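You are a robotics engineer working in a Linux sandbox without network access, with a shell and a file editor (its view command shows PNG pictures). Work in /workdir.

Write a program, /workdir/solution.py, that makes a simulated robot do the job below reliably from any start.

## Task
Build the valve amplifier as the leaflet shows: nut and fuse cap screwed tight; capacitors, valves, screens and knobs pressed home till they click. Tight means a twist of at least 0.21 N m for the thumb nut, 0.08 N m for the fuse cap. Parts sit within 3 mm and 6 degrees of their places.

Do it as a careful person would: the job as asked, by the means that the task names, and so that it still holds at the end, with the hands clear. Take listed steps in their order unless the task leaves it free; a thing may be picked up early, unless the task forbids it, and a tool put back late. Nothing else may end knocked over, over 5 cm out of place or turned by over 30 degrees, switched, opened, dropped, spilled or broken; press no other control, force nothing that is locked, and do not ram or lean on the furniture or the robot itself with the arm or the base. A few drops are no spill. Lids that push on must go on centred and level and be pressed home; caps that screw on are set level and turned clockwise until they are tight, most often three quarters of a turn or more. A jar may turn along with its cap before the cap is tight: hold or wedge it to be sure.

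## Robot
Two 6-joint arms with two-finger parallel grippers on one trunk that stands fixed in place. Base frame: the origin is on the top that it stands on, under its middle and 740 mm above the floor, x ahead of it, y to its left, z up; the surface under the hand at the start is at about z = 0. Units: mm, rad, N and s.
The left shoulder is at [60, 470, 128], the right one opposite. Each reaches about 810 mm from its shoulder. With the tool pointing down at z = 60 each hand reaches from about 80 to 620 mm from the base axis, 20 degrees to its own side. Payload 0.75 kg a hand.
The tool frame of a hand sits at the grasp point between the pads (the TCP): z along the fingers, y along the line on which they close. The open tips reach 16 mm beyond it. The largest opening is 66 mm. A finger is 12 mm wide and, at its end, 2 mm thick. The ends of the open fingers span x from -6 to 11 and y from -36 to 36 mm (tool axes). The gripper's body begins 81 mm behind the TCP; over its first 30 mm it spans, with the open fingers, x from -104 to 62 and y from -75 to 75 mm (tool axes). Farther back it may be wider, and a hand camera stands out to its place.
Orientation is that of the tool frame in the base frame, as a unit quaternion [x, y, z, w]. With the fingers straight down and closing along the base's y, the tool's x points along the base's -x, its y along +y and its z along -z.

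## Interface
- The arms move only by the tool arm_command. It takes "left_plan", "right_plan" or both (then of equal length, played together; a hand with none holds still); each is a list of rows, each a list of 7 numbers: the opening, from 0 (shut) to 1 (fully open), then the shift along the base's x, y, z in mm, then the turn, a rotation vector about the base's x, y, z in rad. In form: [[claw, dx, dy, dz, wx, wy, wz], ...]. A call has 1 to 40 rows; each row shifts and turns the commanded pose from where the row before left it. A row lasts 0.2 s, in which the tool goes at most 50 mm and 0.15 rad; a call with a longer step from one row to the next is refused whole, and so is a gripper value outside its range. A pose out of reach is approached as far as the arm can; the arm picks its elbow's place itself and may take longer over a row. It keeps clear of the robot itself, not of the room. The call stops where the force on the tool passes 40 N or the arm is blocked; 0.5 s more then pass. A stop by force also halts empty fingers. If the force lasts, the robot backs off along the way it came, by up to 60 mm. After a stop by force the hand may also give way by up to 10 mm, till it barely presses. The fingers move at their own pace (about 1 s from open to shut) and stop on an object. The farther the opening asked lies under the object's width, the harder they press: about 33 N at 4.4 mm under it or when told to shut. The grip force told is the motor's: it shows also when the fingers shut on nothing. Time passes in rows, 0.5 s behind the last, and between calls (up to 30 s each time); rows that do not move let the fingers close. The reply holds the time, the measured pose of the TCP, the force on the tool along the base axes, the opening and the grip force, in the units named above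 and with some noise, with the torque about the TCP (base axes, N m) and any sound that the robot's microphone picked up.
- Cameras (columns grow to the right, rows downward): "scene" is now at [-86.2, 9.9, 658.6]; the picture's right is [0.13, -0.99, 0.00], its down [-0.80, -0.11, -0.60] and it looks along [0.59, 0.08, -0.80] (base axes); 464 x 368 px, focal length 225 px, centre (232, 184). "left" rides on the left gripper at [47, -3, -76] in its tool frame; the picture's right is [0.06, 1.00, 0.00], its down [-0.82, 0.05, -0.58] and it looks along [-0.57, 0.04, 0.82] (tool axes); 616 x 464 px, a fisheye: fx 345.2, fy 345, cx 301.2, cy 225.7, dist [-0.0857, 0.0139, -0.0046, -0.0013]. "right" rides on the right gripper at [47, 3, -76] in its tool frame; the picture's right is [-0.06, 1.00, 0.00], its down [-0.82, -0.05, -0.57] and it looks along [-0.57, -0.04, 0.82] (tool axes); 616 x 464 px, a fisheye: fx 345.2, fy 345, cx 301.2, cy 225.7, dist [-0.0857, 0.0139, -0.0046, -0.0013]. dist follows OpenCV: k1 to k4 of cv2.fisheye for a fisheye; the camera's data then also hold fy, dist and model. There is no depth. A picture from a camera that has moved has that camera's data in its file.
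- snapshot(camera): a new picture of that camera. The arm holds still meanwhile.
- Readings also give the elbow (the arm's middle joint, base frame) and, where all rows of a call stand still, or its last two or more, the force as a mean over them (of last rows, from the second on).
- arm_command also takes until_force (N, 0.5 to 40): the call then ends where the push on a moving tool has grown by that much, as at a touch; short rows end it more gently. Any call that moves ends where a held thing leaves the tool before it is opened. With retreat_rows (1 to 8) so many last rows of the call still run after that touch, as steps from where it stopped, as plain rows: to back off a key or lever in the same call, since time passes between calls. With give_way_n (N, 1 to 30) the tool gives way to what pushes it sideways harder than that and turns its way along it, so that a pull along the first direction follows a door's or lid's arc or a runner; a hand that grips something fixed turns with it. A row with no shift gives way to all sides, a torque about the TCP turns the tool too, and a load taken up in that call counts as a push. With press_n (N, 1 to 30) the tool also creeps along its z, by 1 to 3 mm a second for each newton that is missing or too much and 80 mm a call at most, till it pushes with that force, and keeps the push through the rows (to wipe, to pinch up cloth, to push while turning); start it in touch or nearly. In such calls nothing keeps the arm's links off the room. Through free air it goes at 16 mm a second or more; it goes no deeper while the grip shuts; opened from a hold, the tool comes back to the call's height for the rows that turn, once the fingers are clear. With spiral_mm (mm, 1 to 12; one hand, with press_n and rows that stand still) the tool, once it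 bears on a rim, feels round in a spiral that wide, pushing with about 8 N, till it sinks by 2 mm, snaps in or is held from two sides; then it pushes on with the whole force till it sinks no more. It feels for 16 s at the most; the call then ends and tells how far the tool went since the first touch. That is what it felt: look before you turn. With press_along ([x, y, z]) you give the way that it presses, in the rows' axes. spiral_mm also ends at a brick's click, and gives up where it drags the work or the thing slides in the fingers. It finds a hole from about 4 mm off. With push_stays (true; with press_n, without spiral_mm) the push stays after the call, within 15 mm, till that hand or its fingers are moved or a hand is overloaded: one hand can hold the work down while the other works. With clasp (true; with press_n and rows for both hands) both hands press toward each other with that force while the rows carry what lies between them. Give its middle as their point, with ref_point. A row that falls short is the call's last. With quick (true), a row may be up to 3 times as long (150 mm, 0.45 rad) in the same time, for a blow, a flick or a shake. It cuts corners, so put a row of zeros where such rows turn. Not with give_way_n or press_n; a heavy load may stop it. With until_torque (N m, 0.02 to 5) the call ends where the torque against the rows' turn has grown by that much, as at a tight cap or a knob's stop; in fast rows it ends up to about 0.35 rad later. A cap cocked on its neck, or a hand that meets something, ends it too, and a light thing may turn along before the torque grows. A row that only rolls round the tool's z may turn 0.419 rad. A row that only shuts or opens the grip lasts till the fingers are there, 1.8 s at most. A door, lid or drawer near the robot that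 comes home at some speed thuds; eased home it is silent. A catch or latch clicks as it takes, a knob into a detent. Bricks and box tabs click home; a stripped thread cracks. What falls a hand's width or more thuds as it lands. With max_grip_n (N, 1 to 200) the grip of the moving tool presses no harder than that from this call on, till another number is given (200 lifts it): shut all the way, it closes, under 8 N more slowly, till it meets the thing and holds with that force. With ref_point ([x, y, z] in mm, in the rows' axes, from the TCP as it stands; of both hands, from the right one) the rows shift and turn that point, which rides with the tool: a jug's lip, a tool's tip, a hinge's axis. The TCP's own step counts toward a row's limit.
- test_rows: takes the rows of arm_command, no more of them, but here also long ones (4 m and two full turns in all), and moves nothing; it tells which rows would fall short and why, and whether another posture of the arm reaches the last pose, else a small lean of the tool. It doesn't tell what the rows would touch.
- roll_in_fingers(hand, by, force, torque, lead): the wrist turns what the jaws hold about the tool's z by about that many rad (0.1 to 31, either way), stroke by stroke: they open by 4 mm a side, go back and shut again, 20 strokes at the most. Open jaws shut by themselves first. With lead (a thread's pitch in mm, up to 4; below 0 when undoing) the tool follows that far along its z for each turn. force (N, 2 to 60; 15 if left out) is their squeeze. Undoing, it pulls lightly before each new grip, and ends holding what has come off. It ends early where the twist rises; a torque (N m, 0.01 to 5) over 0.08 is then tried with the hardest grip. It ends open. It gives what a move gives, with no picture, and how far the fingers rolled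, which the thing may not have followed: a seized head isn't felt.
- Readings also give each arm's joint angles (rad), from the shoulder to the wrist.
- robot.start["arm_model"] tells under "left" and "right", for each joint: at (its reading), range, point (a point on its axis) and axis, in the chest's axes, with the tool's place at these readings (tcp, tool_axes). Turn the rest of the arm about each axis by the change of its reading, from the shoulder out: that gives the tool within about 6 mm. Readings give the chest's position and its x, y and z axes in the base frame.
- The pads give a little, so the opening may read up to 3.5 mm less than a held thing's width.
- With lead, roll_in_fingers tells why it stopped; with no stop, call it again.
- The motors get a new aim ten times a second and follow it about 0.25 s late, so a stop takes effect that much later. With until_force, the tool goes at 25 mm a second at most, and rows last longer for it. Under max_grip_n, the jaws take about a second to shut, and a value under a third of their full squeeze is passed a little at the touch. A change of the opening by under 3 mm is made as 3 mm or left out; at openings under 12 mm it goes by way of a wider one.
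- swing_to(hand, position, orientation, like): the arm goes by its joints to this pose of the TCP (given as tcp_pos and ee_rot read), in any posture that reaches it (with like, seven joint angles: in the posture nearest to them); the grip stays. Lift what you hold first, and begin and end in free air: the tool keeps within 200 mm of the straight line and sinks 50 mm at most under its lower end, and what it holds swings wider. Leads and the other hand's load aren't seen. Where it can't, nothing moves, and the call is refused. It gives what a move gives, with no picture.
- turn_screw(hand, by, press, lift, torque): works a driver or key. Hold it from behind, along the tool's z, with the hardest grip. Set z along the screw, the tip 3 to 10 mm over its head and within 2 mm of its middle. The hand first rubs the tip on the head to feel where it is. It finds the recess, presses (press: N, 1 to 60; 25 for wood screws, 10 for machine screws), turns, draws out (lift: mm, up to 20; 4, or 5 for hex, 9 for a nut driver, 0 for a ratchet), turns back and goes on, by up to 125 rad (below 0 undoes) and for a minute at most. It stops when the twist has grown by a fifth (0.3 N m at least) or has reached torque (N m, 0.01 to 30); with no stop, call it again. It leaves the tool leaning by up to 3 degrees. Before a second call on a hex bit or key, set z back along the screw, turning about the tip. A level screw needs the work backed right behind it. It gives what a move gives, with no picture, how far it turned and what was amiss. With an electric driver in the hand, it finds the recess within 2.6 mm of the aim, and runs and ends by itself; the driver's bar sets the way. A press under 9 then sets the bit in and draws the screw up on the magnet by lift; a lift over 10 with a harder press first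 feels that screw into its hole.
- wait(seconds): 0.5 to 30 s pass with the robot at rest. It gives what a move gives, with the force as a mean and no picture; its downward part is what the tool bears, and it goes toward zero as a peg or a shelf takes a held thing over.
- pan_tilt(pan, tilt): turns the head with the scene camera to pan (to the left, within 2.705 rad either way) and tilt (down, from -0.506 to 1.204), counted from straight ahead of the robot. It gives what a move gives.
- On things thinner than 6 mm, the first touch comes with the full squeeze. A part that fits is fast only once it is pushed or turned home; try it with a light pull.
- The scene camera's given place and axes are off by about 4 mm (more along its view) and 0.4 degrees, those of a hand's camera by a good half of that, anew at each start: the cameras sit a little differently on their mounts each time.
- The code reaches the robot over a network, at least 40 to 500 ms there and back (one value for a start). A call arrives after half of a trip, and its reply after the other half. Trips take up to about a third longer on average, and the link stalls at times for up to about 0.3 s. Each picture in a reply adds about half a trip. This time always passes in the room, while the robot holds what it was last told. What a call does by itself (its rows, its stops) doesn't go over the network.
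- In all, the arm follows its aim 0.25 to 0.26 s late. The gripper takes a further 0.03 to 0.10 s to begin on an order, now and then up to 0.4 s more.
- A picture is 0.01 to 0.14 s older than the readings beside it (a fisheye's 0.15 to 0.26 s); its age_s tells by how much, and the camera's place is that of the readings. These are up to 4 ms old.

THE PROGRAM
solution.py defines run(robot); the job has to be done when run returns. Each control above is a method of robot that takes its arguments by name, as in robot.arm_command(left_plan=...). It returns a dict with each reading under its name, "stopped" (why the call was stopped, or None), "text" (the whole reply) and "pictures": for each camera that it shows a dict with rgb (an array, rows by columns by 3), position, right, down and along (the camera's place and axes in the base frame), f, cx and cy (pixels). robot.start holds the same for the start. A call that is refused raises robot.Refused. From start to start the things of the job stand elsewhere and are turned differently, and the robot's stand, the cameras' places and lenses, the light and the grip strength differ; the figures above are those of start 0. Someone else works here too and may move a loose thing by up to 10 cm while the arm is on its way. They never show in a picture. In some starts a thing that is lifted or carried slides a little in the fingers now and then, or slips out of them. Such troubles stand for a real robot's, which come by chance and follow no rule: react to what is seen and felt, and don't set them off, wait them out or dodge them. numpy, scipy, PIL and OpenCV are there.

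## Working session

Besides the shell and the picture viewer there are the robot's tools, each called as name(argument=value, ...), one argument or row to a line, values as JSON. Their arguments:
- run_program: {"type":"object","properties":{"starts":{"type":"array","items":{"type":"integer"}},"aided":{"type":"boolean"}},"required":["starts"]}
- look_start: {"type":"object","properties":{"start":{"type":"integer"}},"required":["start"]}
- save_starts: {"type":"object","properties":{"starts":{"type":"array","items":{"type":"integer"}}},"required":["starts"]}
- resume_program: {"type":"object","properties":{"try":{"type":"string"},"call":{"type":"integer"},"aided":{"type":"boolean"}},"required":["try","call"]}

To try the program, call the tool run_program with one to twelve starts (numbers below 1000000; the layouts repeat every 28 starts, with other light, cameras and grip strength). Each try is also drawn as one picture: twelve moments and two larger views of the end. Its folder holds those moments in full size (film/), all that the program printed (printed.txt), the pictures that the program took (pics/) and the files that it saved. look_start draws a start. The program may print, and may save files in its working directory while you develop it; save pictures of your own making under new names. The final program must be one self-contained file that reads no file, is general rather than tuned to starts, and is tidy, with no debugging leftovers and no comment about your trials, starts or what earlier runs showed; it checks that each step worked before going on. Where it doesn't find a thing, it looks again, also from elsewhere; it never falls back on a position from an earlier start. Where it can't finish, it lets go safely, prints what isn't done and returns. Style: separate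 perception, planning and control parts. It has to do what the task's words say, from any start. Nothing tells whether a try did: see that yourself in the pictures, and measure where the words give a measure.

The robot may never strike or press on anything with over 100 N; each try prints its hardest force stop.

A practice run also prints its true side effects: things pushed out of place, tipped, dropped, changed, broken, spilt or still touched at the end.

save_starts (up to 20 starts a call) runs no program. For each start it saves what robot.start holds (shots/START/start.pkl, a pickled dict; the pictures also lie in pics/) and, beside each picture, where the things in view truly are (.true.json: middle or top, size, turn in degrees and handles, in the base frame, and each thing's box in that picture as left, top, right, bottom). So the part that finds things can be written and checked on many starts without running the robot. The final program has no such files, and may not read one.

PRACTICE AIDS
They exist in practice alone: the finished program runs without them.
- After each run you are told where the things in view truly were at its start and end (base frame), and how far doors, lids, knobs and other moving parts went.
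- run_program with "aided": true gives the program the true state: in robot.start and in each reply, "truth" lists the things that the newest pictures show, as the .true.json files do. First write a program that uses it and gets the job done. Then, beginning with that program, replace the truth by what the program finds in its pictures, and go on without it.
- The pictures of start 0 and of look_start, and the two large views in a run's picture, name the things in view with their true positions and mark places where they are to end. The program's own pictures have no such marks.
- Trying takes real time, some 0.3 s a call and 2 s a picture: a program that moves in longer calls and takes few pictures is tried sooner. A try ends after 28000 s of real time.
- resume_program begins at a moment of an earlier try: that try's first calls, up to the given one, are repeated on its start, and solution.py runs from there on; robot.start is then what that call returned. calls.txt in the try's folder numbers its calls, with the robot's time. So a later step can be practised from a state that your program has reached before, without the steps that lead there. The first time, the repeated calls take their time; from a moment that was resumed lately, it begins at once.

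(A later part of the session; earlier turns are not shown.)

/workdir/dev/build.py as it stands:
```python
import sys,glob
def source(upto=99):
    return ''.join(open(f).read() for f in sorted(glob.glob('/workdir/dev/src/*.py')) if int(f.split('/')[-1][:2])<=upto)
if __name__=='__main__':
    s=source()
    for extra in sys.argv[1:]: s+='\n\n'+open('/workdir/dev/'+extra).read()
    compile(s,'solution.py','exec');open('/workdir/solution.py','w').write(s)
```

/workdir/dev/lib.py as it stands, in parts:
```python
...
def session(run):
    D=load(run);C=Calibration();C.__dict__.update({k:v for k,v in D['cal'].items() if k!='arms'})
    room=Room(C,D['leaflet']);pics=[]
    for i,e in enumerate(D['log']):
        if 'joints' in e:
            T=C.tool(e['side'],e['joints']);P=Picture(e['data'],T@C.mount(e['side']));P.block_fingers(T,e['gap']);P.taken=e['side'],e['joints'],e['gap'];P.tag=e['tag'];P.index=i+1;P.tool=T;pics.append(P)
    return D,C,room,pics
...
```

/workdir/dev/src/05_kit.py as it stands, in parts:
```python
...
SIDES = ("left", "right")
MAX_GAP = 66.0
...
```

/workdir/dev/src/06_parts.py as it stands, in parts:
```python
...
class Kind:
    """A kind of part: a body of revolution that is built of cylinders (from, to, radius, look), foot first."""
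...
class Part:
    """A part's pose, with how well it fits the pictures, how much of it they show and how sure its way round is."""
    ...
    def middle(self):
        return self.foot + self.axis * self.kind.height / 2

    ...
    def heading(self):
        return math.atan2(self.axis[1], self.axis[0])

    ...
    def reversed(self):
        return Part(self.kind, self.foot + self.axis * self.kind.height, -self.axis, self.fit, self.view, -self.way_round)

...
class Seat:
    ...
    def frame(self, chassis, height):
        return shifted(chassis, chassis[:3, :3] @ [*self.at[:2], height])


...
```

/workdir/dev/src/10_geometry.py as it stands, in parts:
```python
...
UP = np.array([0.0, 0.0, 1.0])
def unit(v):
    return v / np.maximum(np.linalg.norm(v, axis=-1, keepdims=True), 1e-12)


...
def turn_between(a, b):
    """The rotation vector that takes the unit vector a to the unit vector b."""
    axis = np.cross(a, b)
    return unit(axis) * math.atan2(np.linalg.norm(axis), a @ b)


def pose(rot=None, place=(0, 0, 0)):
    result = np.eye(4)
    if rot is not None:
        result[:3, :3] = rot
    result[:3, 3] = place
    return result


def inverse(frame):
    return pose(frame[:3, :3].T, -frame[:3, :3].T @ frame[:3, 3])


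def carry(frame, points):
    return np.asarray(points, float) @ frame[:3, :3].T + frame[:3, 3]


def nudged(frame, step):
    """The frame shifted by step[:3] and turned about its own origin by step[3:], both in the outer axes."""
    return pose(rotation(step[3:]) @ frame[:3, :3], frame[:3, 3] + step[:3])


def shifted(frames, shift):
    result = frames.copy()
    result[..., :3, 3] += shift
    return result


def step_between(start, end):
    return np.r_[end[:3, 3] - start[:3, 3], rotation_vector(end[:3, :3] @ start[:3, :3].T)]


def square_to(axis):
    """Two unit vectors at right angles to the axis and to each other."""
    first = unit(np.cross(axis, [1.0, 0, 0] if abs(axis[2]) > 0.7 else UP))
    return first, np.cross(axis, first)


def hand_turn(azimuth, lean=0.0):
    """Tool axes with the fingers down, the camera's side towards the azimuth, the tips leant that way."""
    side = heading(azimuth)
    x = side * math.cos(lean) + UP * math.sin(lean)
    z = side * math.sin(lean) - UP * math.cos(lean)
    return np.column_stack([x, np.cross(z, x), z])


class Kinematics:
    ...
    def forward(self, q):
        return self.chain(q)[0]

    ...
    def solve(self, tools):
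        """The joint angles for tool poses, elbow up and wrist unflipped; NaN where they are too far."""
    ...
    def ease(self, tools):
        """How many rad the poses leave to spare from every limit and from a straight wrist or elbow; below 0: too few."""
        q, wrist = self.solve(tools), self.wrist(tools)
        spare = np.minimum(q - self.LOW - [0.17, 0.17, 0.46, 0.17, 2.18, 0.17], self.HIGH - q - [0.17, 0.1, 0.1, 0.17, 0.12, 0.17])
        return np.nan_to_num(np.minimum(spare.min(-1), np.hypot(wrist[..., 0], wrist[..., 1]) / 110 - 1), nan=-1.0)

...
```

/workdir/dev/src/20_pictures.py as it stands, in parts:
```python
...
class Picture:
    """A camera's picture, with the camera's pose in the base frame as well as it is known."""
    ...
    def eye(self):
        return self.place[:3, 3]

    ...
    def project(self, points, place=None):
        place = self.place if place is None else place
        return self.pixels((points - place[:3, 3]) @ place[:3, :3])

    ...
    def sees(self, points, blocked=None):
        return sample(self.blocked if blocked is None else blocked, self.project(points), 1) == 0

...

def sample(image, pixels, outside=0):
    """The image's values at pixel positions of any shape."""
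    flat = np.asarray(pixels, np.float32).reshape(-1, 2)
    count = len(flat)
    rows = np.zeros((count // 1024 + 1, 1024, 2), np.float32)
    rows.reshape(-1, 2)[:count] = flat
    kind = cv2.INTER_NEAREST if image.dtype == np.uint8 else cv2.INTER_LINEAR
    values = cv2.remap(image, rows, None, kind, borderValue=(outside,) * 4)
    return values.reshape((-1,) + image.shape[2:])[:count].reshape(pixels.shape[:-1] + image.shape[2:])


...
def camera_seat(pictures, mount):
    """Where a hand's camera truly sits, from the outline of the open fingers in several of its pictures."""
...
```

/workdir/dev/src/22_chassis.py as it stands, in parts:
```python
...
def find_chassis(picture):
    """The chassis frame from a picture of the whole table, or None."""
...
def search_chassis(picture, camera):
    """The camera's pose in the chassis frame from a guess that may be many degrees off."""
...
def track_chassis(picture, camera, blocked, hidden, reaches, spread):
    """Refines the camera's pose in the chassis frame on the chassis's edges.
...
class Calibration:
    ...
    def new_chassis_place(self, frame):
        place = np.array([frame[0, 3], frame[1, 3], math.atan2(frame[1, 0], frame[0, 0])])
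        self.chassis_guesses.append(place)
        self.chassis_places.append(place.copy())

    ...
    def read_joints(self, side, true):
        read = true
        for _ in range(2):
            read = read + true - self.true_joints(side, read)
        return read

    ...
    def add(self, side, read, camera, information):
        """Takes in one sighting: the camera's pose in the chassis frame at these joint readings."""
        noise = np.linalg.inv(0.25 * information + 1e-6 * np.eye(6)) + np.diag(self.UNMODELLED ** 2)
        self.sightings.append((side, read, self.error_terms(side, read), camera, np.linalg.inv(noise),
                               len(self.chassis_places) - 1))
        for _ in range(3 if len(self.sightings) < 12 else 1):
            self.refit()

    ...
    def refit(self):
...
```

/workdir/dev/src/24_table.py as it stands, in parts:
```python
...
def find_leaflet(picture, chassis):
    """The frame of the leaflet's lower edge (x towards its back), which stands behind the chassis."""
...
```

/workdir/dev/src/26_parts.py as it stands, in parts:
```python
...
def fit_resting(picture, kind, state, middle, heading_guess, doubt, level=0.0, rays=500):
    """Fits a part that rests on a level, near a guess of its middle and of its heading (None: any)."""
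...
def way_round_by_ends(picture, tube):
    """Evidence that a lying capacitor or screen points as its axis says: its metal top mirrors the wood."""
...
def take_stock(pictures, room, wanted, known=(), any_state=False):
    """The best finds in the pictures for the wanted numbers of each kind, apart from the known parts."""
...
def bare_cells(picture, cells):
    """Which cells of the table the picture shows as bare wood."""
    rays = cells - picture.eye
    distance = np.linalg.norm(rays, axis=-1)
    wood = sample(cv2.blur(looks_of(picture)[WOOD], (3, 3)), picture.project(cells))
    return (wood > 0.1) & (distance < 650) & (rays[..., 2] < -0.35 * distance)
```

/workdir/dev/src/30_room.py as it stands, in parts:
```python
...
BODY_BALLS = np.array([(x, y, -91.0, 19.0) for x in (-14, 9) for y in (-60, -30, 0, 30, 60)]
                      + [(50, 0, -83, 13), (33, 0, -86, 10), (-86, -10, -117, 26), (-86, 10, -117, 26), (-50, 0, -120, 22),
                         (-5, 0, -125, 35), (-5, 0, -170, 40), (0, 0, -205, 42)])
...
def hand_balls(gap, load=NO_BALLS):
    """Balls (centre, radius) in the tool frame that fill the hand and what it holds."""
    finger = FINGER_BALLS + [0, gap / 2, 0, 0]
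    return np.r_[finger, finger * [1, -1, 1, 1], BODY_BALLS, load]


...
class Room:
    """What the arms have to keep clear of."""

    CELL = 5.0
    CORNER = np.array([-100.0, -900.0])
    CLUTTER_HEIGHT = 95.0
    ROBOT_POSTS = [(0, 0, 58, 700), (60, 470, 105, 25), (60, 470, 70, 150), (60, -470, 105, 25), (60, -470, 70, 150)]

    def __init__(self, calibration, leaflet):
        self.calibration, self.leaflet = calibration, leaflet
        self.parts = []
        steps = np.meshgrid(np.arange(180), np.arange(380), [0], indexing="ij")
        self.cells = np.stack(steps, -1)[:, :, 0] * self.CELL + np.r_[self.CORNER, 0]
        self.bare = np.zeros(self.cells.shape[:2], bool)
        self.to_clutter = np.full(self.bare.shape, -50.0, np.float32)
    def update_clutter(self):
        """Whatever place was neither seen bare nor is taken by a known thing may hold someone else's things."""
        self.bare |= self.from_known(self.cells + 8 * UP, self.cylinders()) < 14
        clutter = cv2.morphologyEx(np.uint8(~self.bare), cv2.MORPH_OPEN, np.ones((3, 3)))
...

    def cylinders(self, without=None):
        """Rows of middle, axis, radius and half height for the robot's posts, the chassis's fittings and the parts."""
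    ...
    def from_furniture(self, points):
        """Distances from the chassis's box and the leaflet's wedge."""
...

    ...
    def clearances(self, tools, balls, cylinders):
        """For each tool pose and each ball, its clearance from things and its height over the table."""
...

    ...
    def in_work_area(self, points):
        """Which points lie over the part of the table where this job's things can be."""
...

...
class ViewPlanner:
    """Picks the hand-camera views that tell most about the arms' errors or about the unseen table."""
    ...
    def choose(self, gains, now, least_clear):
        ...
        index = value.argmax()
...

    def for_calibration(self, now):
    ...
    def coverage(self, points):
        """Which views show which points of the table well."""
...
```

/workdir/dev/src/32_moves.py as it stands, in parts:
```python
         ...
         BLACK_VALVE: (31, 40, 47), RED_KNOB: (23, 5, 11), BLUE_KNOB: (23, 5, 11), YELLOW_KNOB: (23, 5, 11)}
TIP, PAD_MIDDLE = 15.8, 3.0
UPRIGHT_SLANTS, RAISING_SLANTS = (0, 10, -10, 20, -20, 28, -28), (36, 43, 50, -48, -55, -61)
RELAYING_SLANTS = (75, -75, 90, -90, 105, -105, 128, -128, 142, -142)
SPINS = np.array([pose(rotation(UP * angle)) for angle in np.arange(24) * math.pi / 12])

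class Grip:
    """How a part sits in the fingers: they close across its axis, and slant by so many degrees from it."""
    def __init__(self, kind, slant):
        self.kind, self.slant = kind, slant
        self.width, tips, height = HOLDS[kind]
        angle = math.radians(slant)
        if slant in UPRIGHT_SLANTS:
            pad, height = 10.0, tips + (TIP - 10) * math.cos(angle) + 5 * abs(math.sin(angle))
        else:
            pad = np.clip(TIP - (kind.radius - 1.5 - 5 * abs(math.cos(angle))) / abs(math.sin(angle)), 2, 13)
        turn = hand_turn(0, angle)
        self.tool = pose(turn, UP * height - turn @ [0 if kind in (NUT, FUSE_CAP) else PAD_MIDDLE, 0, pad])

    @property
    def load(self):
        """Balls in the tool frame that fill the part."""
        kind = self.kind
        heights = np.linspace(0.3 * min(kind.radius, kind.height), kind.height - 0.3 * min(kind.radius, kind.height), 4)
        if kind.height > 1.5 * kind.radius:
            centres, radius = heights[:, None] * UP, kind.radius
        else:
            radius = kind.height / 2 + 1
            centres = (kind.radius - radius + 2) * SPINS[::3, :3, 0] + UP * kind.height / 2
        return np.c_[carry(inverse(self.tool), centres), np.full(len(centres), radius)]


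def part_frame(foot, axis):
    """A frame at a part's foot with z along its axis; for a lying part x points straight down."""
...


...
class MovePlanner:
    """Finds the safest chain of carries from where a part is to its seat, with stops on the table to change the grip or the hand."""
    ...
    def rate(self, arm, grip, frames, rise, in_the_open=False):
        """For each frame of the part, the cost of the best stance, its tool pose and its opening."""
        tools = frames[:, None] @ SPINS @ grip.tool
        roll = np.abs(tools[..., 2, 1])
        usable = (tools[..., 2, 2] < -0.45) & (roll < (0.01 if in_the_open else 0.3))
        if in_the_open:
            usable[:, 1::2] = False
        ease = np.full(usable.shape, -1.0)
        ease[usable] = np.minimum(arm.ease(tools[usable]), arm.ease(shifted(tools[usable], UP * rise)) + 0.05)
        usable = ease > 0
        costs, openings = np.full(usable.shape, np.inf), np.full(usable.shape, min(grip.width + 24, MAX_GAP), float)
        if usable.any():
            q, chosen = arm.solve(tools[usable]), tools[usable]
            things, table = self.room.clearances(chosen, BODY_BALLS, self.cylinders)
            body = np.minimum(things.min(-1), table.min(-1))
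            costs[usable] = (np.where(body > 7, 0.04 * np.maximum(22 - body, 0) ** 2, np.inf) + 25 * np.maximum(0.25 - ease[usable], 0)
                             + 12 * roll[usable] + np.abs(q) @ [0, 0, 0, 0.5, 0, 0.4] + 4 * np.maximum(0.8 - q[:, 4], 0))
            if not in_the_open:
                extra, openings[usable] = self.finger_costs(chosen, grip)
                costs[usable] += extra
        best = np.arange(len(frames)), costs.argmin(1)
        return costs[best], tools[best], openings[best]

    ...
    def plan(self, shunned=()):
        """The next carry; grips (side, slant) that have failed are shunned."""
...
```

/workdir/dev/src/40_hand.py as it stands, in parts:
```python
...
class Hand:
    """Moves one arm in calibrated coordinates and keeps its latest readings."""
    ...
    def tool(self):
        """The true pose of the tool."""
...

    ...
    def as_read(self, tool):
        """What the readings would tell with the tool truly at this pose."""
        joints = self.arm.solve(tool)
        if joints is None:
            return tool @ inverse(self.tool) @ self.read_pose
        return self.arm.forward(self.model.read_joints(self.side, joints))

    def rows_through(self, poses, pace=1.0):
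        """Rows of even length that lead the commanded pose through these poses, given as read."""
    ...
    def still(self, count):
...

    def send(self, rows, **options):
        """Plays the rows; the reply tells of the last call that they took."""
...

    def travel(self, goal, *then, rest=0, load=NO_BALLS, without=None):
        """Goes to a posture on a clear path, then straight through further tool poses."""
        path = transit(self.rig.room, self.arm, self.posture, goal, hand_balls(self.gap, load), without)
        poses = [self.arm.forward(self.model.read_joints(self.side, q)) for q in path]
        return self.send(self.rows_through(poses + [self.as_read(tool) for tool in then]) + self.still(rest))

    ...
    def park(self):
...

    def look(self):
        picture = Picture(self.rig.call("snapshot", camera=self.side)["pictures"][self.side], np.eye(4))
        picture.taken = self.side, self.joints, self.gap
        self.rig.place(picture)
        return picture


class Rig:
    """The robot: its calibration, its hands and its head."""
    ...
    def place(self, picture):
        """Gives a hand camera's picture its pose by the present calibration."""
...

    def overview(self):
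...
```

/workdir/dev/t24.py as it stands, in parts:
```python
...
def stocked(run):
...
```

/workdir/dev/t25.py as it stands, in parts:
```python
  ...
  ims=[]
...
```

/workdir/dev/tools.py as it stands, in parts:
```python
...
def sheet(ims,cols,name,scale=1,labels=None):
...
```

View /workdir/v/a.png

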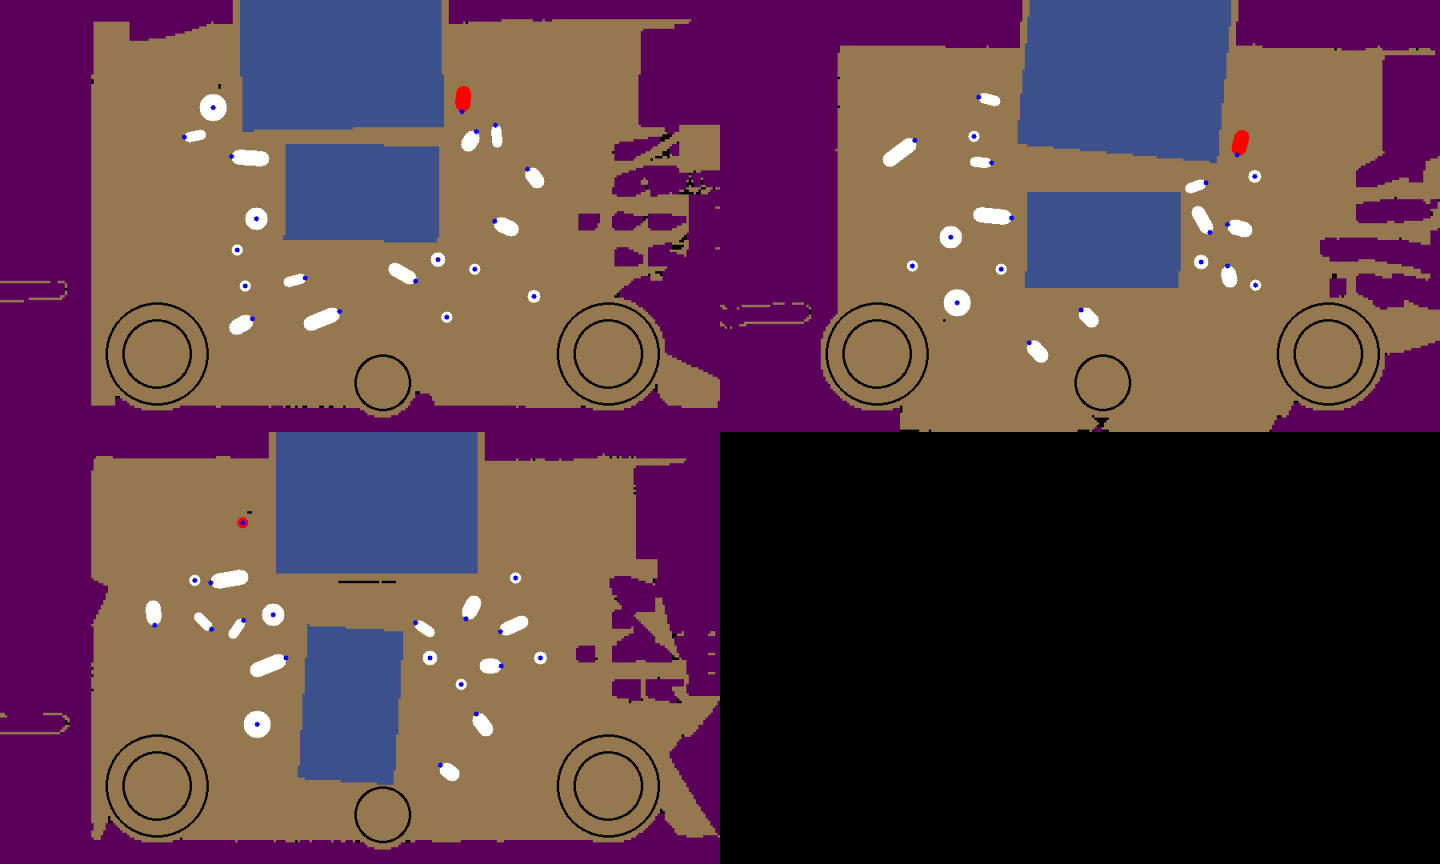

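```bash
cd /workdir/dev; cat > t26.py <<'EOF'
from t24 import *
for run,kind,x in (('009_start15',SCREEN,591),('009_start22',SCREEN,500),('009_start18',FUSE_CAP,607)):
    room,pics=stocked(run);part=[p for p in room.parts if p.kind is kind and abs(p.middle[0]-x)<3][0]
    seat=[s for s in STEPS if s.kind is kind][-1];M=MovePlanner(room,part,seat);F=part_frame(part.foot,part.axis);print(run,part.axis,carry(inverse(room.leaflet),part.middle))
    for side in SIDES:
      arm=room.calibration.arms[side]
      for sl in UPRIGHT_SLANTS+RAISING_SLANTS+RELAYING_SLANTS:
        g=Grip(kind,sl);T=F@SPINS@g.tool;ok=(T[:,2,2]<-.45)&(np.abs(T[:,2,1])<.55)&(arm.ease(T)>0)
        if ok.any():
            th,tb=room.clearances(T[ok],BODY_BALLS,M.cylinders);print('  ',side[0],sl,np.minimum(th,tb).min(1).round(),M.rate(arm,g,F[None],50)[0].round(),end=';')
    print()
    if kind is FUSE_CAP:
        F=seat.frame(room.calibration.chassis,seat.home);print(F[:3,3],[M.rate(room.calibration.arms[s],Grip(kind,0),F[None],39)[0] for s in SIDES])
EOF
OMP_NUM_THREADS=1 python3 t26.py
```

```text
009_start15 [ 1.   -0.08 -0.  ] [  58.84 -251.     14.5 ]
   r 90 [ 18. -10.] [inf];   r -90 [19. -9.] [inf];   r 105 [-10.  22.  -0.] [inf];   r -105 [ 21.  -6. -18.] [inf];   r 128 [  7.  -4. -15.  10.] [inf];   r -128 [ 11.   8.  -4. -16.] [inf];   r 142 [ -8. -11. -14. -11.] [inf];   r -142 [-7. -4. -2. -6.] [inf];
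009_start22 [ 0.96 -0.28 -0.  ] [  48.54 -254.02   14.5 ]
   r 43 [-2.] [inf];   r 50 [-24.  -1.] [inf];   r -48 [ 9. -1.] [inf];   r -55 [ 21.  -1. -23.] [inf];   r -61 [ 23.  -1. -25. -45.] [inf];   r 75 [-27. -48. -63.  -5.] [inf];   r -75 [ 24.  -4. -29. -50. -66.] [inf];   r 90 [-26. -39. -54.  -5.] [inf];   r -90 [ 24.  -4. -30. -49. -63.] [inf];   r 105 [ -6. -19. -33.   6.] [inf];   r -105 [ 27.   1. -13. -26. -47.] [inf];   r 128 [13.  4. -9.] [inf];   r -128 [ 12.  -0. -14.] [inf];   r 142 [ -8. -11. -14. -14. -11.] [inf];   r -142 [16. 17.  9. -4.] [inf];
009_start18 [0. 0. 1.] [110.32 280.21  13.5 ]
   l 0 [-42. -42. -36. -24.  -8. -10.  -9.  -9.  -5.   2.  13.   9.   7.   9.  14.   3.  -9. -10.  -8.  -3. -20. -39.] [6.];   l 10 [-63.  28.  25.  24.  25.  28.  16.  -9. -15. -16. -14. -19. -42.] [1.];   l -10 [-19. -19. -15.  -7.   1.  -6.  -9. -13. -14. -10.  -2.  -6.  -8. -15. -19.] [inf];   l 20 [ 43.  42.  43.  44.  30.  14.  -9. -19. -25. -25. -21. -48.] [1.];   l -20 [  7.   6.   7.  11.  11.  -1.  -9. -18. -22. -22. -16. -21.   6.] [5.];   l 28 [ 48.  57.  57.  50.  38.  22.  -8. -22. -30. -33. -31. -54.] [1.];   l -28 [ 28.  26.  25.  26.  20.   3.  -9. -21. -28. -30. -27. -28.  26.] [1.];   l 36 [ 38.  38.  38.  29.  18.   8.  -8. -24. -35. -40. -38. -65.] [1.];   l 43 [ 21.  21.  21.  16.   2. -24. -39. -46. -46.] [1.];   l 50 [  3.   3.   3.   3. -16. -24. -43. -51. -52.] [inf];   l -48 [ 25.  25.  25.  25. -24. -40. -47. -48.  25.] [1.];   l -55 [ 13.  13.  13.  13. -15. -25. -43. -52. -53.] [5.];   l -61 [  2.   2.   2.   2.   2. -21. -24. -44. -55. -57.] [inf];
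[107.71  12.17  50.  ] [array([inf]), array([inf])]
```

```bash
cd /workdir/dev; cat > t27.py <<'EOF'
from lib import *
ims=[]
for run in ('009_start18','009_start23','009_start9','009_start22'):
    D,C,room,pics=session(run)
    pts=np.array([[0,0,z] for z in (0,40,80,120,160,200)],float)
    best=sorted(pics,key=lambda P:-P.sees(pts).sum()+np.linalg.norm(P.eye[:2])/400)[:1]
    for P in best:
        im=P.rgb.copy()
        for z,r in ((0,58),(50,25),(100,25),(150,25),(200,25)):
            c=np.array([heading(a)*r+UP*z for a in np.linspace(0,6.29,40)]);cv2.polylines(im,[P.project(c).round().astype(np.int32)],False,(0,255,0),1)
        ims.append(im)
sheet(ims,2,'a',1)
EOF
OMP_NUM_THREADS=1 python3 t27.py
```

```text
(no output)
```

View /workdir/v/a.png

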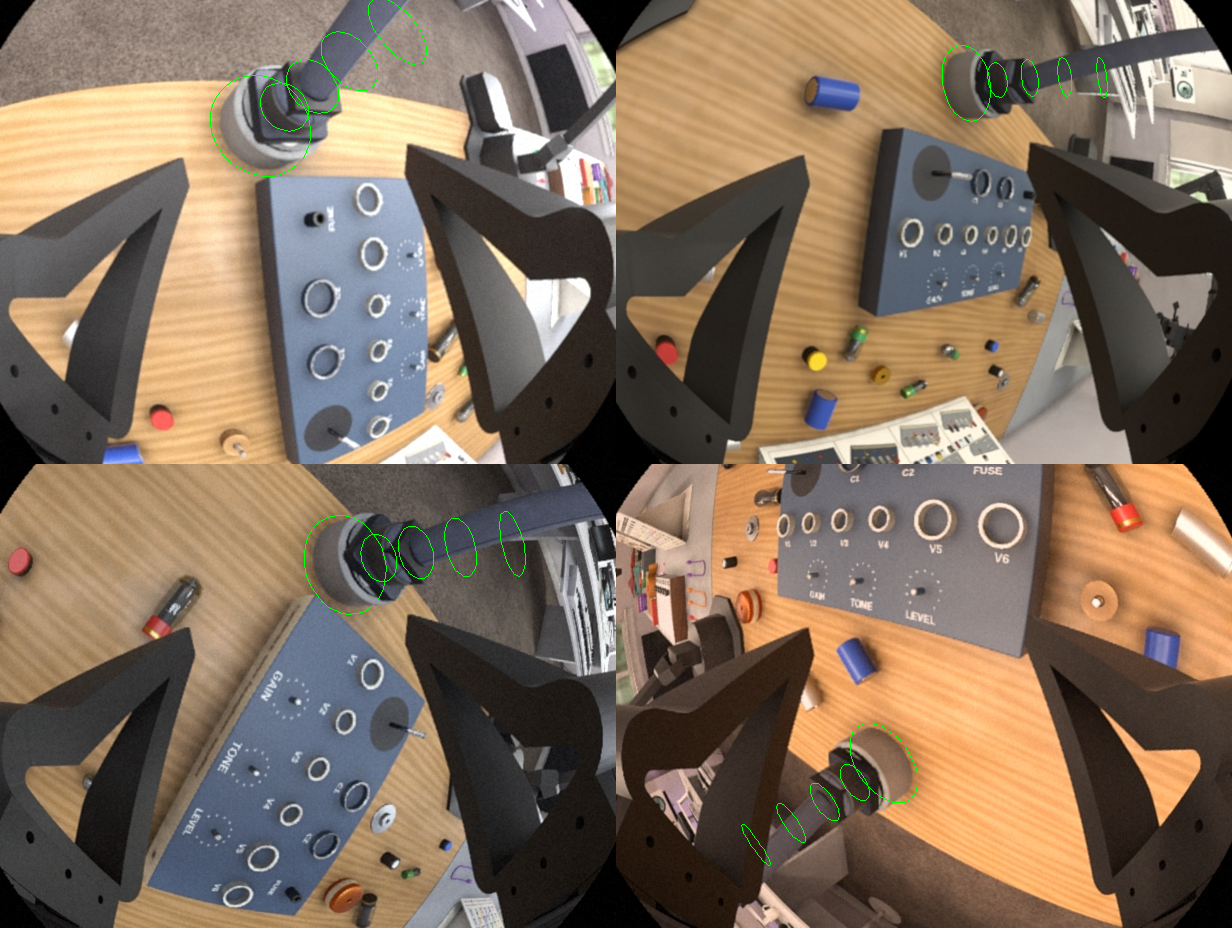

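```bash
cd /workdir/dev; python3 - <<'EOF'
p='src/30_room.py';s=open(p).read()
s=s.replace("ROBOT_POSTS = [(0, 0, 58, 700), (60, 470, 105, 25), (60, 470, 70, 150), (60, -470, 105, 25), (60, -470, 70, 150)]",
"""ROBOT_POSTS = [(0, 0, 54, 50), (0, 0, 45, 105), (-8, 0, 28, 700),
                   (60, 470, 105, 25), (60, 470, 70, 150), (60, -470, 105, 25), (60, -470, 70, 150)]""")
open(p,'w').write(s)
p='src/32_moves.py';s=open(p).read()
s=s.replace('''        if slant in UPRIGHT_SLANTS:
            pad, height = 10.0, tips + (TIP - 10) * math.cos(angle) + 5 * abs(math.sin(angle))
        else:
            pad = np.clip(TIP - (kind.radius - 1.5 - 5 * abs(math.cos(angle))) / abs(math.sin(angle)), 2, 13)
        turn = hand_turn(0, angle)
        self.tool = pose(turn, UP * height - turn @ [0 if kind in (NUT, FUSE_CAP) else PAD_MIDDLE, 0, pad])
''','''        if slant in UPRIGHT_SLANTS:
            height = tips + (TIP - PAD[2]) * math.cos(angle) + 5 * abs(math.sin(angle))
        turn = hand_turn(0, angle)
        self.tool = pose(turn, UP * height - turn @ (PAD * [kind not in (NUT, FUSE_CAP), 1, 1]))
''')
s=s.replace("TIP, PAD_MIDDLE = 15.8, 3.0","TIP, PAD = 15.8, np.array([3.0, 0.0, 9.5])")
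s=s.replace("np.arange(24) * math.pi / 12])","np.arange(48) * math.pi / 24])").replace("SPINS[::3,","SPINS[::6,")
s=s.replace('''        tools = frames[:, None] @ SPINS @ grip.tool
        roll = np.abs(tools[..., 2, 1])
        usable = (tools[..., 2, 2] < -0.45) & (roll < (0.01 if in_the_open else 0.3))
        if in_the_open:
            usable[:, 1::2] = False
''','''        tools = frames[:, None] @ SPINS[::4 if in_the_open else 1] @ grip.tool
        roll = np.abs(tools[..., 2, 1])
        usable = (tools[..., 2, 2] < (-0.55 if grip.slant > 0 else -0.45)) & (roll < (0.01 if in_the_open else 0.51))
''')
s=s.replace("+ 12 * roll[usable] +","+ 40 * roll[usable] ** 2 + 5 * roll[usable] +")
open(p,'w').write(s)

p='src/40_hand.py';s=open(p).read()
s=s.replace('''        joints = self.arm.solve(tool)
        if joints is None:
''','''        joints = self.arm.solve(tool)
        if np.isnan(joints).any():
''')
s=s.replace('''    def travel(self,''','''    def correct(self, goal, pace=1.0, rest=0, **options):
        """Moves the commanded pose by what the tool lacks of the goal, and so allows for the sag of the joints."""
        aim = nudged(self.aim, step_between(self.read_pose, self.as_read(goal)))
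        return self.send(self.rows_through([aim], pace) + self.still(rest), **options)

    def settle(self, goal, tolerance=(0.8, 1.5), tries=7):
        """Corrects until the tool is within so many mm of the goal, sideways and in height."""
        for attempt in range(tries + 1):
            miss = step_between(self.tool, goal)
            if np.hypot(*miss[:2]) < tolerance[0] and abs(miss[2]) < tolerance[1] and np.linalg.norm(miss[3:]) < 0.012:
                return True
            if attempt == tries or self.correct(goal, 0.35, 1)["stopped"]:
                return False

    def touch_down(self, depth, force=6.0):
        """Lowers the tool slowly by at most so many mm; tells whether it met something."""
        rows = self.rows_through([shifted(self.aim, -UP * depth)], 3 / self.ROW_SHIFT)
        return bool(self.send(rows, until_force=force)["stopped"])

    def open_to(self, gap, **options):
        self.claw = min(gap / MAX_GAP, 1.0)
        return self.send(self.still(2), **options)

    def travel(self,''')
s=s.replace('''        poses = [self.arm.forward(self.model.read_joints(self.side, q)) for q in path]
''','''        poses = [self.arm.forward(self.model.read_joints(self.side, q)) for q in path]
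''')
open(p,'w').write(s)
EOF
export OMP_NUM_THREADS=1; python3 t25.py
```

```text
009_start15 [121.36 294.26  14.5 ] 36.69886304887232 1.800074815750122
009_start15 [ 325.5  -257.25   14.5 ] 23.82152130301954 0.9868736267089844
009_start15 [ 591.52 -167.29   14.5 ] 52.703832790921346 1.5127222537994385
009_start22 [ 321.51 -285.22   14.5 ] 17.760397881154116 1.0883657932281494
009_start22 [ 64.49 135.77  14.5 ] 38.82206077510852 1.0973341464996338
009_start22 [ 499.94 -286.72   14.5 ] 29.419429087551183 0.923022985458374
009_start18 [607.54 291.48  13.5 ] 6.687563061087114 0.26054906845092773
```

```bash
cd /workdir/dev; python3 - <<'EOF'
p='src/20_pictures.py';s=open(p).read()
s=s.replace('''

def sample(image''','''
    def behind(self, cylinders):
        """The blocked pixels, with those that these cylinders cover."""
        blocked = self.blocked.copy()
        angles = np.arange(12)[:, None] * math.pi / 6
        for *middle, ax, ay, az, radius, half in cylinders:
            axis = np.array([ax, ay, az])
            first, second = square_to(axis)
            ring = middle + (radius + 1.5) * (np.cos(angles) * first + np.sin(angles) * second)
            corners = self.project(np.r_[ring + axis * half, ring - axis * half])
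            cv2.fillConvexPoly(blocked, cv2.convexHull(np.round(corners).astype(np.int32)), 1)
        return blocked


def sample(image''',1)
open(p,'w').write(s)
EOF
cat > src/50_scout.py <<'EOF'


# =====================================================================================================
# Control: looking around
# =====================================================================================================

class Trouble(Exception):
    """A step has not worked out."""


class Scout:
    """Takes the cameras around: calibrates the arms, maps the table and keeps track of the parts."""

    def __init__(self, rig):
        self.rig, self.model = rig, rig.calibration
        self.room, self.views, self.pictures = None, {}, []

    def find_furniture(self):
        picture = self.rig.overview()
        chassis = find_chassis(picture)
        if chassis is None:
            raise Trouble("the chassis is not in view")
        self.model.new_chassis_place(chassis)
        self.room = self.rig.room = Room(self.model, find_leaflet(picture, chassis))

    def view(self, hand, index):
        hand.claw = 1.0
        hand.travel(self.views[hand.side].postures[index], rest=3)
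        self.pictures.append(hand.look())
        return self.pictures[-1]

    def sight_chassis(self, picture, rough):
        """Adds what the picture tells of the chassis to the calibration."""
        side, joints, _ = picture.taken
        camera = inverse(self.model.chassis) @ picture.place
        if rough:
            camera = search_chassis(picture, camera)
        camera, information, share = track_chassis(picture, camera, picture.blocked, [], (8, 5, 3, 2), np.array([10] * 3 + [0.1] * 3))
        if share > 0.6:
            self.model.add(side, joints, camera, information)
        return share > 0.6

    def survey(self):
        for hand in self.rig.hands.values():
            hand.move(hand.parking)
        self.find_furniture()
        spots = self.room.cells[::4, ::4].reshape(-1, 3) + UP * 10
        spots = spots[self.room.in_work_area(spots) & (np.abs(spots[:, 0] - 350) < 320) & (self.room.from_furniture(spots) > 12)]
        unseen = np.ones(len(spots), bool)
        for side, hand in self.rig.hands.items():
            template = hand.picture(self.rig.robot.start)
            views = self.views[side] = ViewPlanner(self.room, side, template)
            cover, first, sighted = views.coverage(spots), len(self.pictures), 0
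            while sighted < 6:
                index = views.for_calibration(hand.posture)
                if index is None or len(self.pictures) - first > 14:
                    raise Trouble(f"the {side} hand's camera does not make out the chassis")
                sighted += self.sight_chassis(self.view(hand, index), sighted < 3)
                unseen &= ~cover[index] | (sighted < 3)
            own = (spots[:, 1] > self.model.chassis[1, 3] - 40) | (side == "right")
            for _ in range(10):
                gains = cover[:, unseen & own].sum(1)
                index = views.choose(gains * (gains >= 6), hand.posture, 35)
                if index is None:
                    break
                self.sight_chassis(self.view(hand, index), False)
                unseen &= ~cover[index]
            hand.park()
            seat = camera_seat(self.pictures[first:], self.model.mounts[side])
            if seat is not None:
                self.model.mounts[side] = seat
            for _ in range(3):
                self.model.refit()
        for picture in self.pictures:
            self.rig.place(picture)
        self.room.parts = take_stock(self.pictures, self.room, KIT)
        for picture in self.pictures:
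            self.room.bare |= bare_cells(picture, self.room.cells)
        self.room.update_clutter()
EOF
python3 - <<'EOF'
p='/workdir/dev/src/40_hand.py';s=open(p).read()
s=s.replace('''    def look(self):
        picture = Picture(self.rig.call("snapshot", camera=self.side)["pictures"][self.side], np.eye(4))
        picture.taken = self.side, self.joints, self.gap
        self.rig.place(picture)
        return picture
''','''    def picture(self, reply):
        picture = Picture(reply["pictures"][self.side], np.eye(4))
        picture.taken = self.side, self.joints, self.gap
        self.rig.place(picture)
        return picture

    def look(self):
        return self.picture(self.rig.call("snapshot", camera=self.side))
''')
s=s.replace("hand_balls(self.gap, load)","hand_balls(max(self.gap, self.claw * MAX_GAP), load)")
open(p,'w').write(s)
EOF
cat > dbg.py <<'EOF'
import pickle, time, traceback
LOG=[];_call=Rig.call;_look=Hand.look;NOTES=[]
QUIET=('_tcp_pos','_ee_rot','_ft_force','_moment','_finger_gap','_grasp_force','_joint angles','_elbow','chest ','head pan','joints allow','mean force','stops so far')
def note(*a):
    t=[e['o']['t'] for e in LOG if 't' in e['o']]
    NOTES.append('[%d %.0fs] '%(len(LOG),t[-1] if t else 0)+' '.join(str(x) if not isinstance(x,float) else '%.2f'%x for x in a))
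def call(self,control,**a):
    r=_call(self,control,**a)
    LOG.append(dict(kind=control,args=a,o={k:v for k,v in r.items() if k not in('pictures','text')},tool={h:x.tool for h,x in self.hands.items()},text=r['text'],tag=TAG[0],chassis=self.calibration.chassis if self.calibration.chassis_places else None))
    if control!='snapshot':
        extra=[l for l in r['text'].split('\n') if l.strip() and not any(k in l for k in QUIET) and not l.startswith('t:') and not l.startswith('truth')]
        if extra or r['stopped']: note('   ',control,r['stopped'] or '',' | '.join(extra))
    if control=='snapshot': LOG[-1]['data']=r['pictures'][a['camera']]
    return r
def look(self):
    p=_look(self);LOG[-1].update(place=p.place,side=self.side,gap=self.gap,joints=self.joints);return p
TAG=['']
Rig.call=call;Hand.look=look
np.set_printoptions(precision=1,suppress=True,linewidth=170)
def save(rig,**more):
    pickle.dump(dict(log=LOG,cal=rig.calibration.__dict__|{'arms':None},leaflet=rig.room.leaflet if rig.room else None,**more),open('log.pkl','wb'))
    open('notes.txt','w').write('\n'.join(NOTES)+'\n')
EOF
cat > e3.py <<'EOF'
def held_part(hand,kind,held):
    F=hand.tool@held;return Part(kind,F[:3,3],F[:3,2])
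def take(rig,part,move,seat):
    room=rig.room;hand=rig.hands[move.side]
    for o in rig.hands.values():
        if o is not hand: o.park()
    T=move.take.tool;look=shifted(T,25*UP-45*T[:3,2])
    if hand.arm.ease(look)<-0.1: look=shifted(T,50*UP)
    hand.claw=min(move.take.opening/MAX_GAP,1)
    hand.travel(hand.arm.solve(shifted(look,10*UP)) if hand.arm.ease(shifted(look,10*UP))>-0.1 else hand.arm.solve(look),look,rest=3);TAG[0]='look '+part.kind.name
    P=hand.look();new=fit_resting(P,part.kind,part.state,part.middle,part.heading,8,0.0,2000)
    if part.state==LYING:
        if part.kind in TUBES:
            if new.axis@part.axis<0: new=new.reversed()
            new.way_round=part.way_round+way_round_by_ends(P,new)
            if new.way_round<0: new=new.reversed()
    note('look',part.kind.name,'fit',new.fit,'view',new.view,'way',float(part.way_round),float(new.way_round),'moved',new.middle-part.middle,'turn',math.degrees(math.acos(np.clip(new.axis@part.axis,-1,1))))
    if new.fit<0.15: raise Trouble('not seen')
    room.parts[room.parts.index(part)]=new
    if new.axis@part.axis<0.9 or np.linalg.norm(new.middle-part.middle)>10: return new,None
    off=UP*FUSE_IN_STAND*(part.kind is FUSE_STAND)
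    F=part_frame(new.foot+off,new.axis);T=F@inverse(part_frame(part.foot+off,part.axis))@T
    top=max(new.cylinders(),key=lambda r:r[2]);top=(new.kind.height if new.state!=LYING else 2*new.kind.radius)
    above=shifted(T,UP*(top+4-(T[2,3]+TIP*T[2,2]-5*abs(T[2,0]))))
    hand.correct(above,0.5,1);n=len(LOG);ok=hand.settle(above,(1.2,3));note('above',ok,len(LOG)-n,step_between(hand.tool,above)[:3])
    hand.correct(T,0.25,1);note('down',step_between(hand.tool,T)[:3]);n=len(LOG);ok=hand.settle(T,(1.0,1.2));note('at',ok,len(LOG)-n,step_between(hand.tool,T)[:3],hand.force)
    before=hand.tool;hand.open_to(0,max_grip_n=15 if seat.kind is FUSE else 200);hand.send(hand.still(2))
    H=inverse(hand.tool)@F;note('grip gap',hand.gap,move.grip.width,'shift',step_between(before,hand.tool)[:3],'in hand',H[:3,3],H[:3,2]*57.3)
    if not move.grip.width-4.5<hand.gap<move.grip.width+2: raise Trouble('no grip')
    axis=unit(H[:3,2]*[1,0,1]);mid=carry(H,[0,0,0]);H=nudged(H,np.r_[0,-H[1,3],0,turn_between(H[:3,2],axis)])
    room.parts.remove(new)
    if new.kind is FUSE_STAND: room.parts.append(Part(Kind('stand',15,15,PLAIN,STANDING,()),new.foot,UP))
    hand.correct(shifted(hand.tool,UP*40),0.4)
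    return new,H
def put(rig,move,H,kind):
    hand=rig.hands[move.side];T=move.leave.tool
    F=T@H;F=nudged(F,np.r_[move.stop.foot-F[:3,3],turn_between(F[:3,2],move.stop.axis)]);T=F@inverse(H)
    hand.travel(hand.arm.solve(shifted(T,UP*45)),shifted(T,UP*20),load=move.grip.load,rest=1);note('carried gap',hand.gap)
    hand.settle(shifted(T,UP*7),(3,2.5));TAG[0]='put';hand.look()
    met=hand.touch_down(16);note('touch',met,'z off',(hand.tool[2,3]-T[2,3]),hand.force)
    F=hand.tool@H;hand.open_to(move.leave.opening);hand.correct(shifted(hand.tool,UP*60),0.5)
    part=Part(kind,F[:3,3]*[1,1,0]+UP*move.stop.foot[2],move.stop.axis,1,1,1.0);rig.room.parts.append(part);return part
def insert(rig,move,H,seat,done):
    hand=rig.hands[move.side];C=rig.calibration;T=move.leave.tool
    def goal(chassis,height):
        F=T@H;S=seat.frame(chassis,height);return nudged(F,np.r_[S[:3,3]-F[:3,3],turn_between(F[:3,2],S[:3,2])])@inverse(H)
    hover=goal(C.chassis,seat.entry+14);hi=shifted(hover,UP*20)
    hand.travel(hand.arm.solve(hi if hand.arm.ease(hi)>-0.1 else hover),load=move.grip.load);hand.correct(hover,0.4,3);note('carried gap',hand.gap)
    TAG[0]='hover '+seat.name;P=hand.look()
    blocked=P.behind([r for p in rig.room.parts+[held_part(hand,seat.kind,H)] for r in p.cylinders()])
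    c0=inverse(C.chassis)@P.place;c,I,f=track_chassis(P,c0,blocked,['BOLT']*(seat.kind is not TRANSFORMER),(8,5,3,2),np.array([2.]*3+[.008]*3))
    local=P.place@inverse(c) if f>0.5 else C.chassis
    note('track',float(f),'seat shift',seat.frame(local,seat.entry)[:3,3]-seat.frame(C.chassis,seat.entry)[:3,3],'tilt',np.degrees(step_between(C.chassis,local)[3:]))
    G=goal(local,seat.entry+3);hand.correct(G,0.25,1);n=len(LOG);ok=hand.settle(G,(0.6,2));note('entry',ok,len(LOG)-n,step_between(hand.tool,G)[:3],np.degrees(step_between(hand.tool,G)[3:]))
    where=lambda:carry(inverse(seat.frame(local,0)),(hand.tool@H)[:3,3])
    hand.look()
    force={SLIDE:10,PRESS:25,SCREW:8}[seat.way]
    hand.send(hand.still(10),press_n=force,spiral_mm=4,press_along=[float(v) for v in hand.read_pose[:3,:3]@hand.tool[:3,:3].T@-UP]);note('pressed',where(),'home',seat.home,hand.force,hand.gap)
    if seat.way==SCREW:
        for k in range(3):
            r=rig.call('roll_in_fingers',hand=hand.side,by=12.0,force=20,torque=seat.torque*1.3,lead=1.0);hand.aim=hand.read_pose;hand.claw=hand.gap/MAX_GAP;note('rolled',where(),hand.gap,hand.joints)
            if 'twist' in r['text'] or 'tight' in r['text']: break
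    elif where()[2]>seat.home+3:
        hand.send(hand.still(15),press_n=force+5,spiral_mm=4);note('pressed again',where(),hand.force,hand.gap)
    hand.open_to(move.leave.opening);hand.correct(shifted(hand.tool,UP*50),0.4,3);TAG[0]='after '+seat.name;hand.look()
    rig.room.parts.append(Part(seat.kind,seat.frame(C.chassis,seat.home)[:3,3],UP));done.append(rig.room.parts[-1])
def run(robot):
    rig=Rig(robot);scout=Scout(rig);done=[]
    try:
        scout.survey();room=rig.room;note('stock',len(room.parts))
        for seat in [STEPS[i] for i in (0,1,2,3,4,5,7,10,13,14,16)]:
            note('=====',seat.name);tgt=seat.frame(rig.calibration.chassis,seat.home)[:3,3]
            part=min([p for p in room.parts if p not in done and p.kind is (FUSE_STAND if seat.kind is FUSE else seat.kind)],key=lambda p:np.linalg.norm(p.middle-tgt))
            try:
                for k in range(6):
                    move=MovePlanner(room,part,seat).plan();note('plan',move.side,move.grip.slant,float(move.cost),move.stop and move.stop.foot)
                    part,H=take(rig,part,move,seat)
                    if H is None: continue
                    if move.stop: part=put(rig,move,H,seat.kind)
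                    else: insert(rig,move,H,seat,done);break
            except Trouble as e:
                note('TROUBLE',e);h=rig.hands[move.side];h.open_to(move.take.opening);h.correct(shifted(h.tool,UP*60),0.5)
        for h in rig.hands.values(): h.park()
    except Exception: print(traceback.format_exc())
    save(rig)
EOF
python3 build.py dbg.py e3.py; cd ..; python3 -c "import solution"
```

```text
(no output)
```

run_program(
  starts=[0,23],
  aided=true,
)

```text
start 0: the program ran to its end; ended at 819 s after 227 calls; force stops 0; side effects: va can1 is still touched; picture: runs/011_start0/film.png
truly, at the start (base frame, mm): amplifier chassis middle [348.0, 50.0, 46.0], turned -90.0 degrees; ring transformer middle [306.0, 281.0, 15.0], turned -163.0 degrees; clamp disc middle [333.0, 503.0, 6.0], turned -27.0 degrees; fuse middle [368.0, -166.0, 20.0], turned -111.0 degrees; thumb nut middle [416.0, -222.0, 7.0], turned 70.0 degrees; blue capacitor middle [147.0, 90.0, 15.0], turned -35.0 degrees; blue capacitor middle [451.0, -152.0, 15.0], turned 165.0 degrees; red rectifier valve middle [221.0, -144.0, 13.0], turned 112.0 degrees; large black valve middle [598.0, 454.0, 16.0], turned 178.0 degrees; large black valve middle [409.0, 277.0, 16.0], turned 124.0 degrees; small green valve middle [514.0, 365.0, 10.0], turned -3.0 degrees; valve screen middle [107.0, -8.0, 15.0], turned 62.0 degrees; small green valve middle [358.0, -254.0, 10.0], turned -146.0 degrees; valve screen middle [171.0, 355.0, 15.0], turned -126.0 degrees; small green valve middle [223.0, 435.0, 10.0], turned 142.0 degrees; valve screen middle [537.0, -204.0, 15.0], turned 108.0 degrees
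truly, at the end (base frame, mm): amplifier chassis middle [348.0, 50.0, 46.0], turned -90.0 degrees; ring transformer middle [407.0, 158.0, 55.0], turned 50.0 degrees; clamp disc middle [407.0, 158.0, 76.0], turned -103.0 degrees; thumb nut middle [408.0, 158.0, 92.0], turned 33.0 degrees; blue capacitor middle [147.0, 90.0, 15.0], turned -35.0 degrees; blue capacitor middle [443.0, -142.0, 15.0], turned 170.0 degrees; red rectifier valve middle [221.0, -144.0, 13.0], turned 112.0 degrees; large black valve middle [598.0, 454.0, 16.0], turned 178.0 degrees; large black valve middle [409.0, 277.0, 16.0], turned 124.0 degrees; small green valve middle [514.0, 365.0, 10.0], turned -3.0 degrees; valve screen middle [107.0, -8.0, 15.0], turned 62.0 degrees; small green valve middle [358.0, -254.0, 10.0], turned -146.0 degrees; valve screen middle [171.0, 355.0, 15.0], turned -126.0 degrees; small green valve middle [223.0, 435.0, 10.0], turned 142.0 degrees; valve screen middle [537.0, -204.0, 15.0], turned 108.0 degrees; red knob middle [109.0, -203.0, 10.0], turned -157.0 degrees
Traceback (most recent call last):
  File "solution.py", line 1632, in run
    part,H=take(rig,part,move,seat)
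           ~~~~^^^^^^^^^^^^^^^^^^^^
  File "solution.py", line 1580, in take
    hand.correct(above,0.5,1);n=len(LOG);ok=hand.settle(above,(1.2,3));note('above',ok,len(LOG)-n,step_between(hand.tool,above)[:3])
                                            ~~~~~~~~~~~^^^^^^^^^^^^^^^
  File "solution.py", line 1385, in settle
    miss = step_between(self.tool, goal)
  File "solution.py", line 211, in step_between
    return np.r_[end[:3, 3] - start[:3, 3], rotation_vector(end[:3, :3] @ start[:3, :3].T)]
                                            ~~~~~~~~~~~~~~~^^^^^^^^^^^^^^^^^^^^^^^^^^^^^^^
  File "solution.py", line 174, in rotation_vector
    return Rotation.from_matrix(matrix).as_rotvec()
           ~~~~~~~~~~~~~~~~~~~~^^^^^^^^
  File "scipy/spatial/transform/_rotation.pyx", line 1143, in scipy.spatial.transform._rotation.Rotation.from_matrix
ValueError: Non-positive determinant (left-handed or null coordinate frame) in rotation matrix 0: [[ 0.2 -0.5 -0.9]
 [-0.5  0.7 -0.5]
 [-0.9 -0.5  0.1]].

start 23: the program ran to its end; ended at 530 s after 178 calls; force stops 0; side effects: none; picture: runs/011_start23/film.png
truly, at the start (base frame, mm): amplifier chassis middle [193.0, 60.0, 46.0], turned 101.0 degrees; ring transformer middle [564.0, 308.0, 15.0], turned 93.0 degrees; clamp disc middle [499.0, 417.0, 6.0], turned 3.0 degrees; fuse middle [373.0, -206.0, 20.0], turned -105.0 degrees; thumb nut middle [415.0, -13.0, 7.0], turned -95.0 degrees; blue capacitor middle [121.0, -193.0, 15.0], turned -163.0 degrees; blue capacitor middle [458.0, -104.0, 15.0], turned 81.0 degrees; red rectifier valve middle [543.0, -362.0, 13.0], turned -69.0 degrees; large black valve middle [269.0, 336.0, 16.0], turned 135.0 degrees; large black valve middle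 [93.0, 309.0, 16.0], turned -101.0 degrees; small green valve middle [386.0, 125.0, 10.0], turned 67.0 degrees; valve screen middle [302.0, -283.0, 15.0], turned -88.0 degrees; small green valve middle [367.0, -72.0, 10.0], turned 165.0 degrees; valve screen middle [326.0, 443.0, 15.0], turned 84.0 degrees; small green valve middle [447.0, 67.0, 10.0], turned -68.0 degrees; valve screen middle [503.0, -239.0, 15.0], turned 103.0 degrees
truly, at the end (base frame, mm): amplifier chassis middle [193.0, 60.0, 46.0], turned 101.0 degrees; ring transformer middle [154.0, -57.0, 55.0], turned -130.0 degrees; clamp disc middle [153.0, -58.0, 76.0], turned -64.0 degrees; thumb nut middle [391.0, 72.0, 7.0], turned -91.0 degrees; blue capacitor middle [120.0, -186.0, 15.0], turned 20.0 degrees; blue capacitor middle [458.0, -104.0, 15.0], turned 81.0 degrees; red rectifier valve middle [543.0, -362.0, 13.0], turned -69.0 degrees; large black valve middle [269.0, 336.0, 16.0], turned 135.0 degrees; large black valve middle [93.0, 309.0, 16.0], turned -101.0 degrees; small green valve middle [386.0, 125.0, 10.0], turned 67.0 degrees; valve screen middle [302.0, -283.0, 15.0], turned -88.0 degrees; small green valve middle [367.0, -72.0, 10.0], turned 165.0 degrees; valve screen middle [326.0, 443.0, 15.0], turned 84.0 degrees; small green valve middle [447.0, 67.0, 10.0], turned -68.0 degrees; valve screen middle [503.0, -239.0, 15.0], turned 103.0 degrees; red knob middle [391.0, -294.0, 10.0], turned -71.0 degrees
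Traceback (most recent call last):
  File "solution.py", line 1632, in run
    part,H=take(rig,part,move,seat)
           ~~~~^^^^^^^^^^^^^^^^^^^^
  File "solution.py", line 1580, in take
    hand.correct(above,0.5,1);n=len(LOG);ok=hand.settle(above,(1.2,3));note('above',ok,len(LOG)-n,step_between(hand.tool,above)[:3])
                                            ~~~~~~~~~~~^^^^^^^^^^^^^^^
  File "solution.py", line 1385, in settle
    miss = step_between(self.tool, goal)
  File "solution.py", line 211, in step_between
    return np.r_[end[:3, 3] - start[:3, 3], rotation_vector(end[:3, :3] @ start[:3, :3].T)]
                                            ~~~~~~~~~~~~~~~^^^^^^^^^^^^^^^^^^^^^^^^^^^^^^^
  File "solution.py", line 174, in rotation_vector
    return Rotation.from_matrix(matrix).as_rotvec()
           ~~~~~~~~~~~~~~~~~~~~^^^^^^^^
  File "scipy/spatial/transform/_rotation.pyx", line 1143, in scipy.spatial.transform._rotation.Rotation.from_matrix
ValueError: Non-positive determinant (left-handed or null coordinate frame) in rotation matrix 0: [[ 0.6 -0.6 -0.5]
 [-0.6  0.1 -0.8]
 [-0.5 -0.8  0.4]].
```

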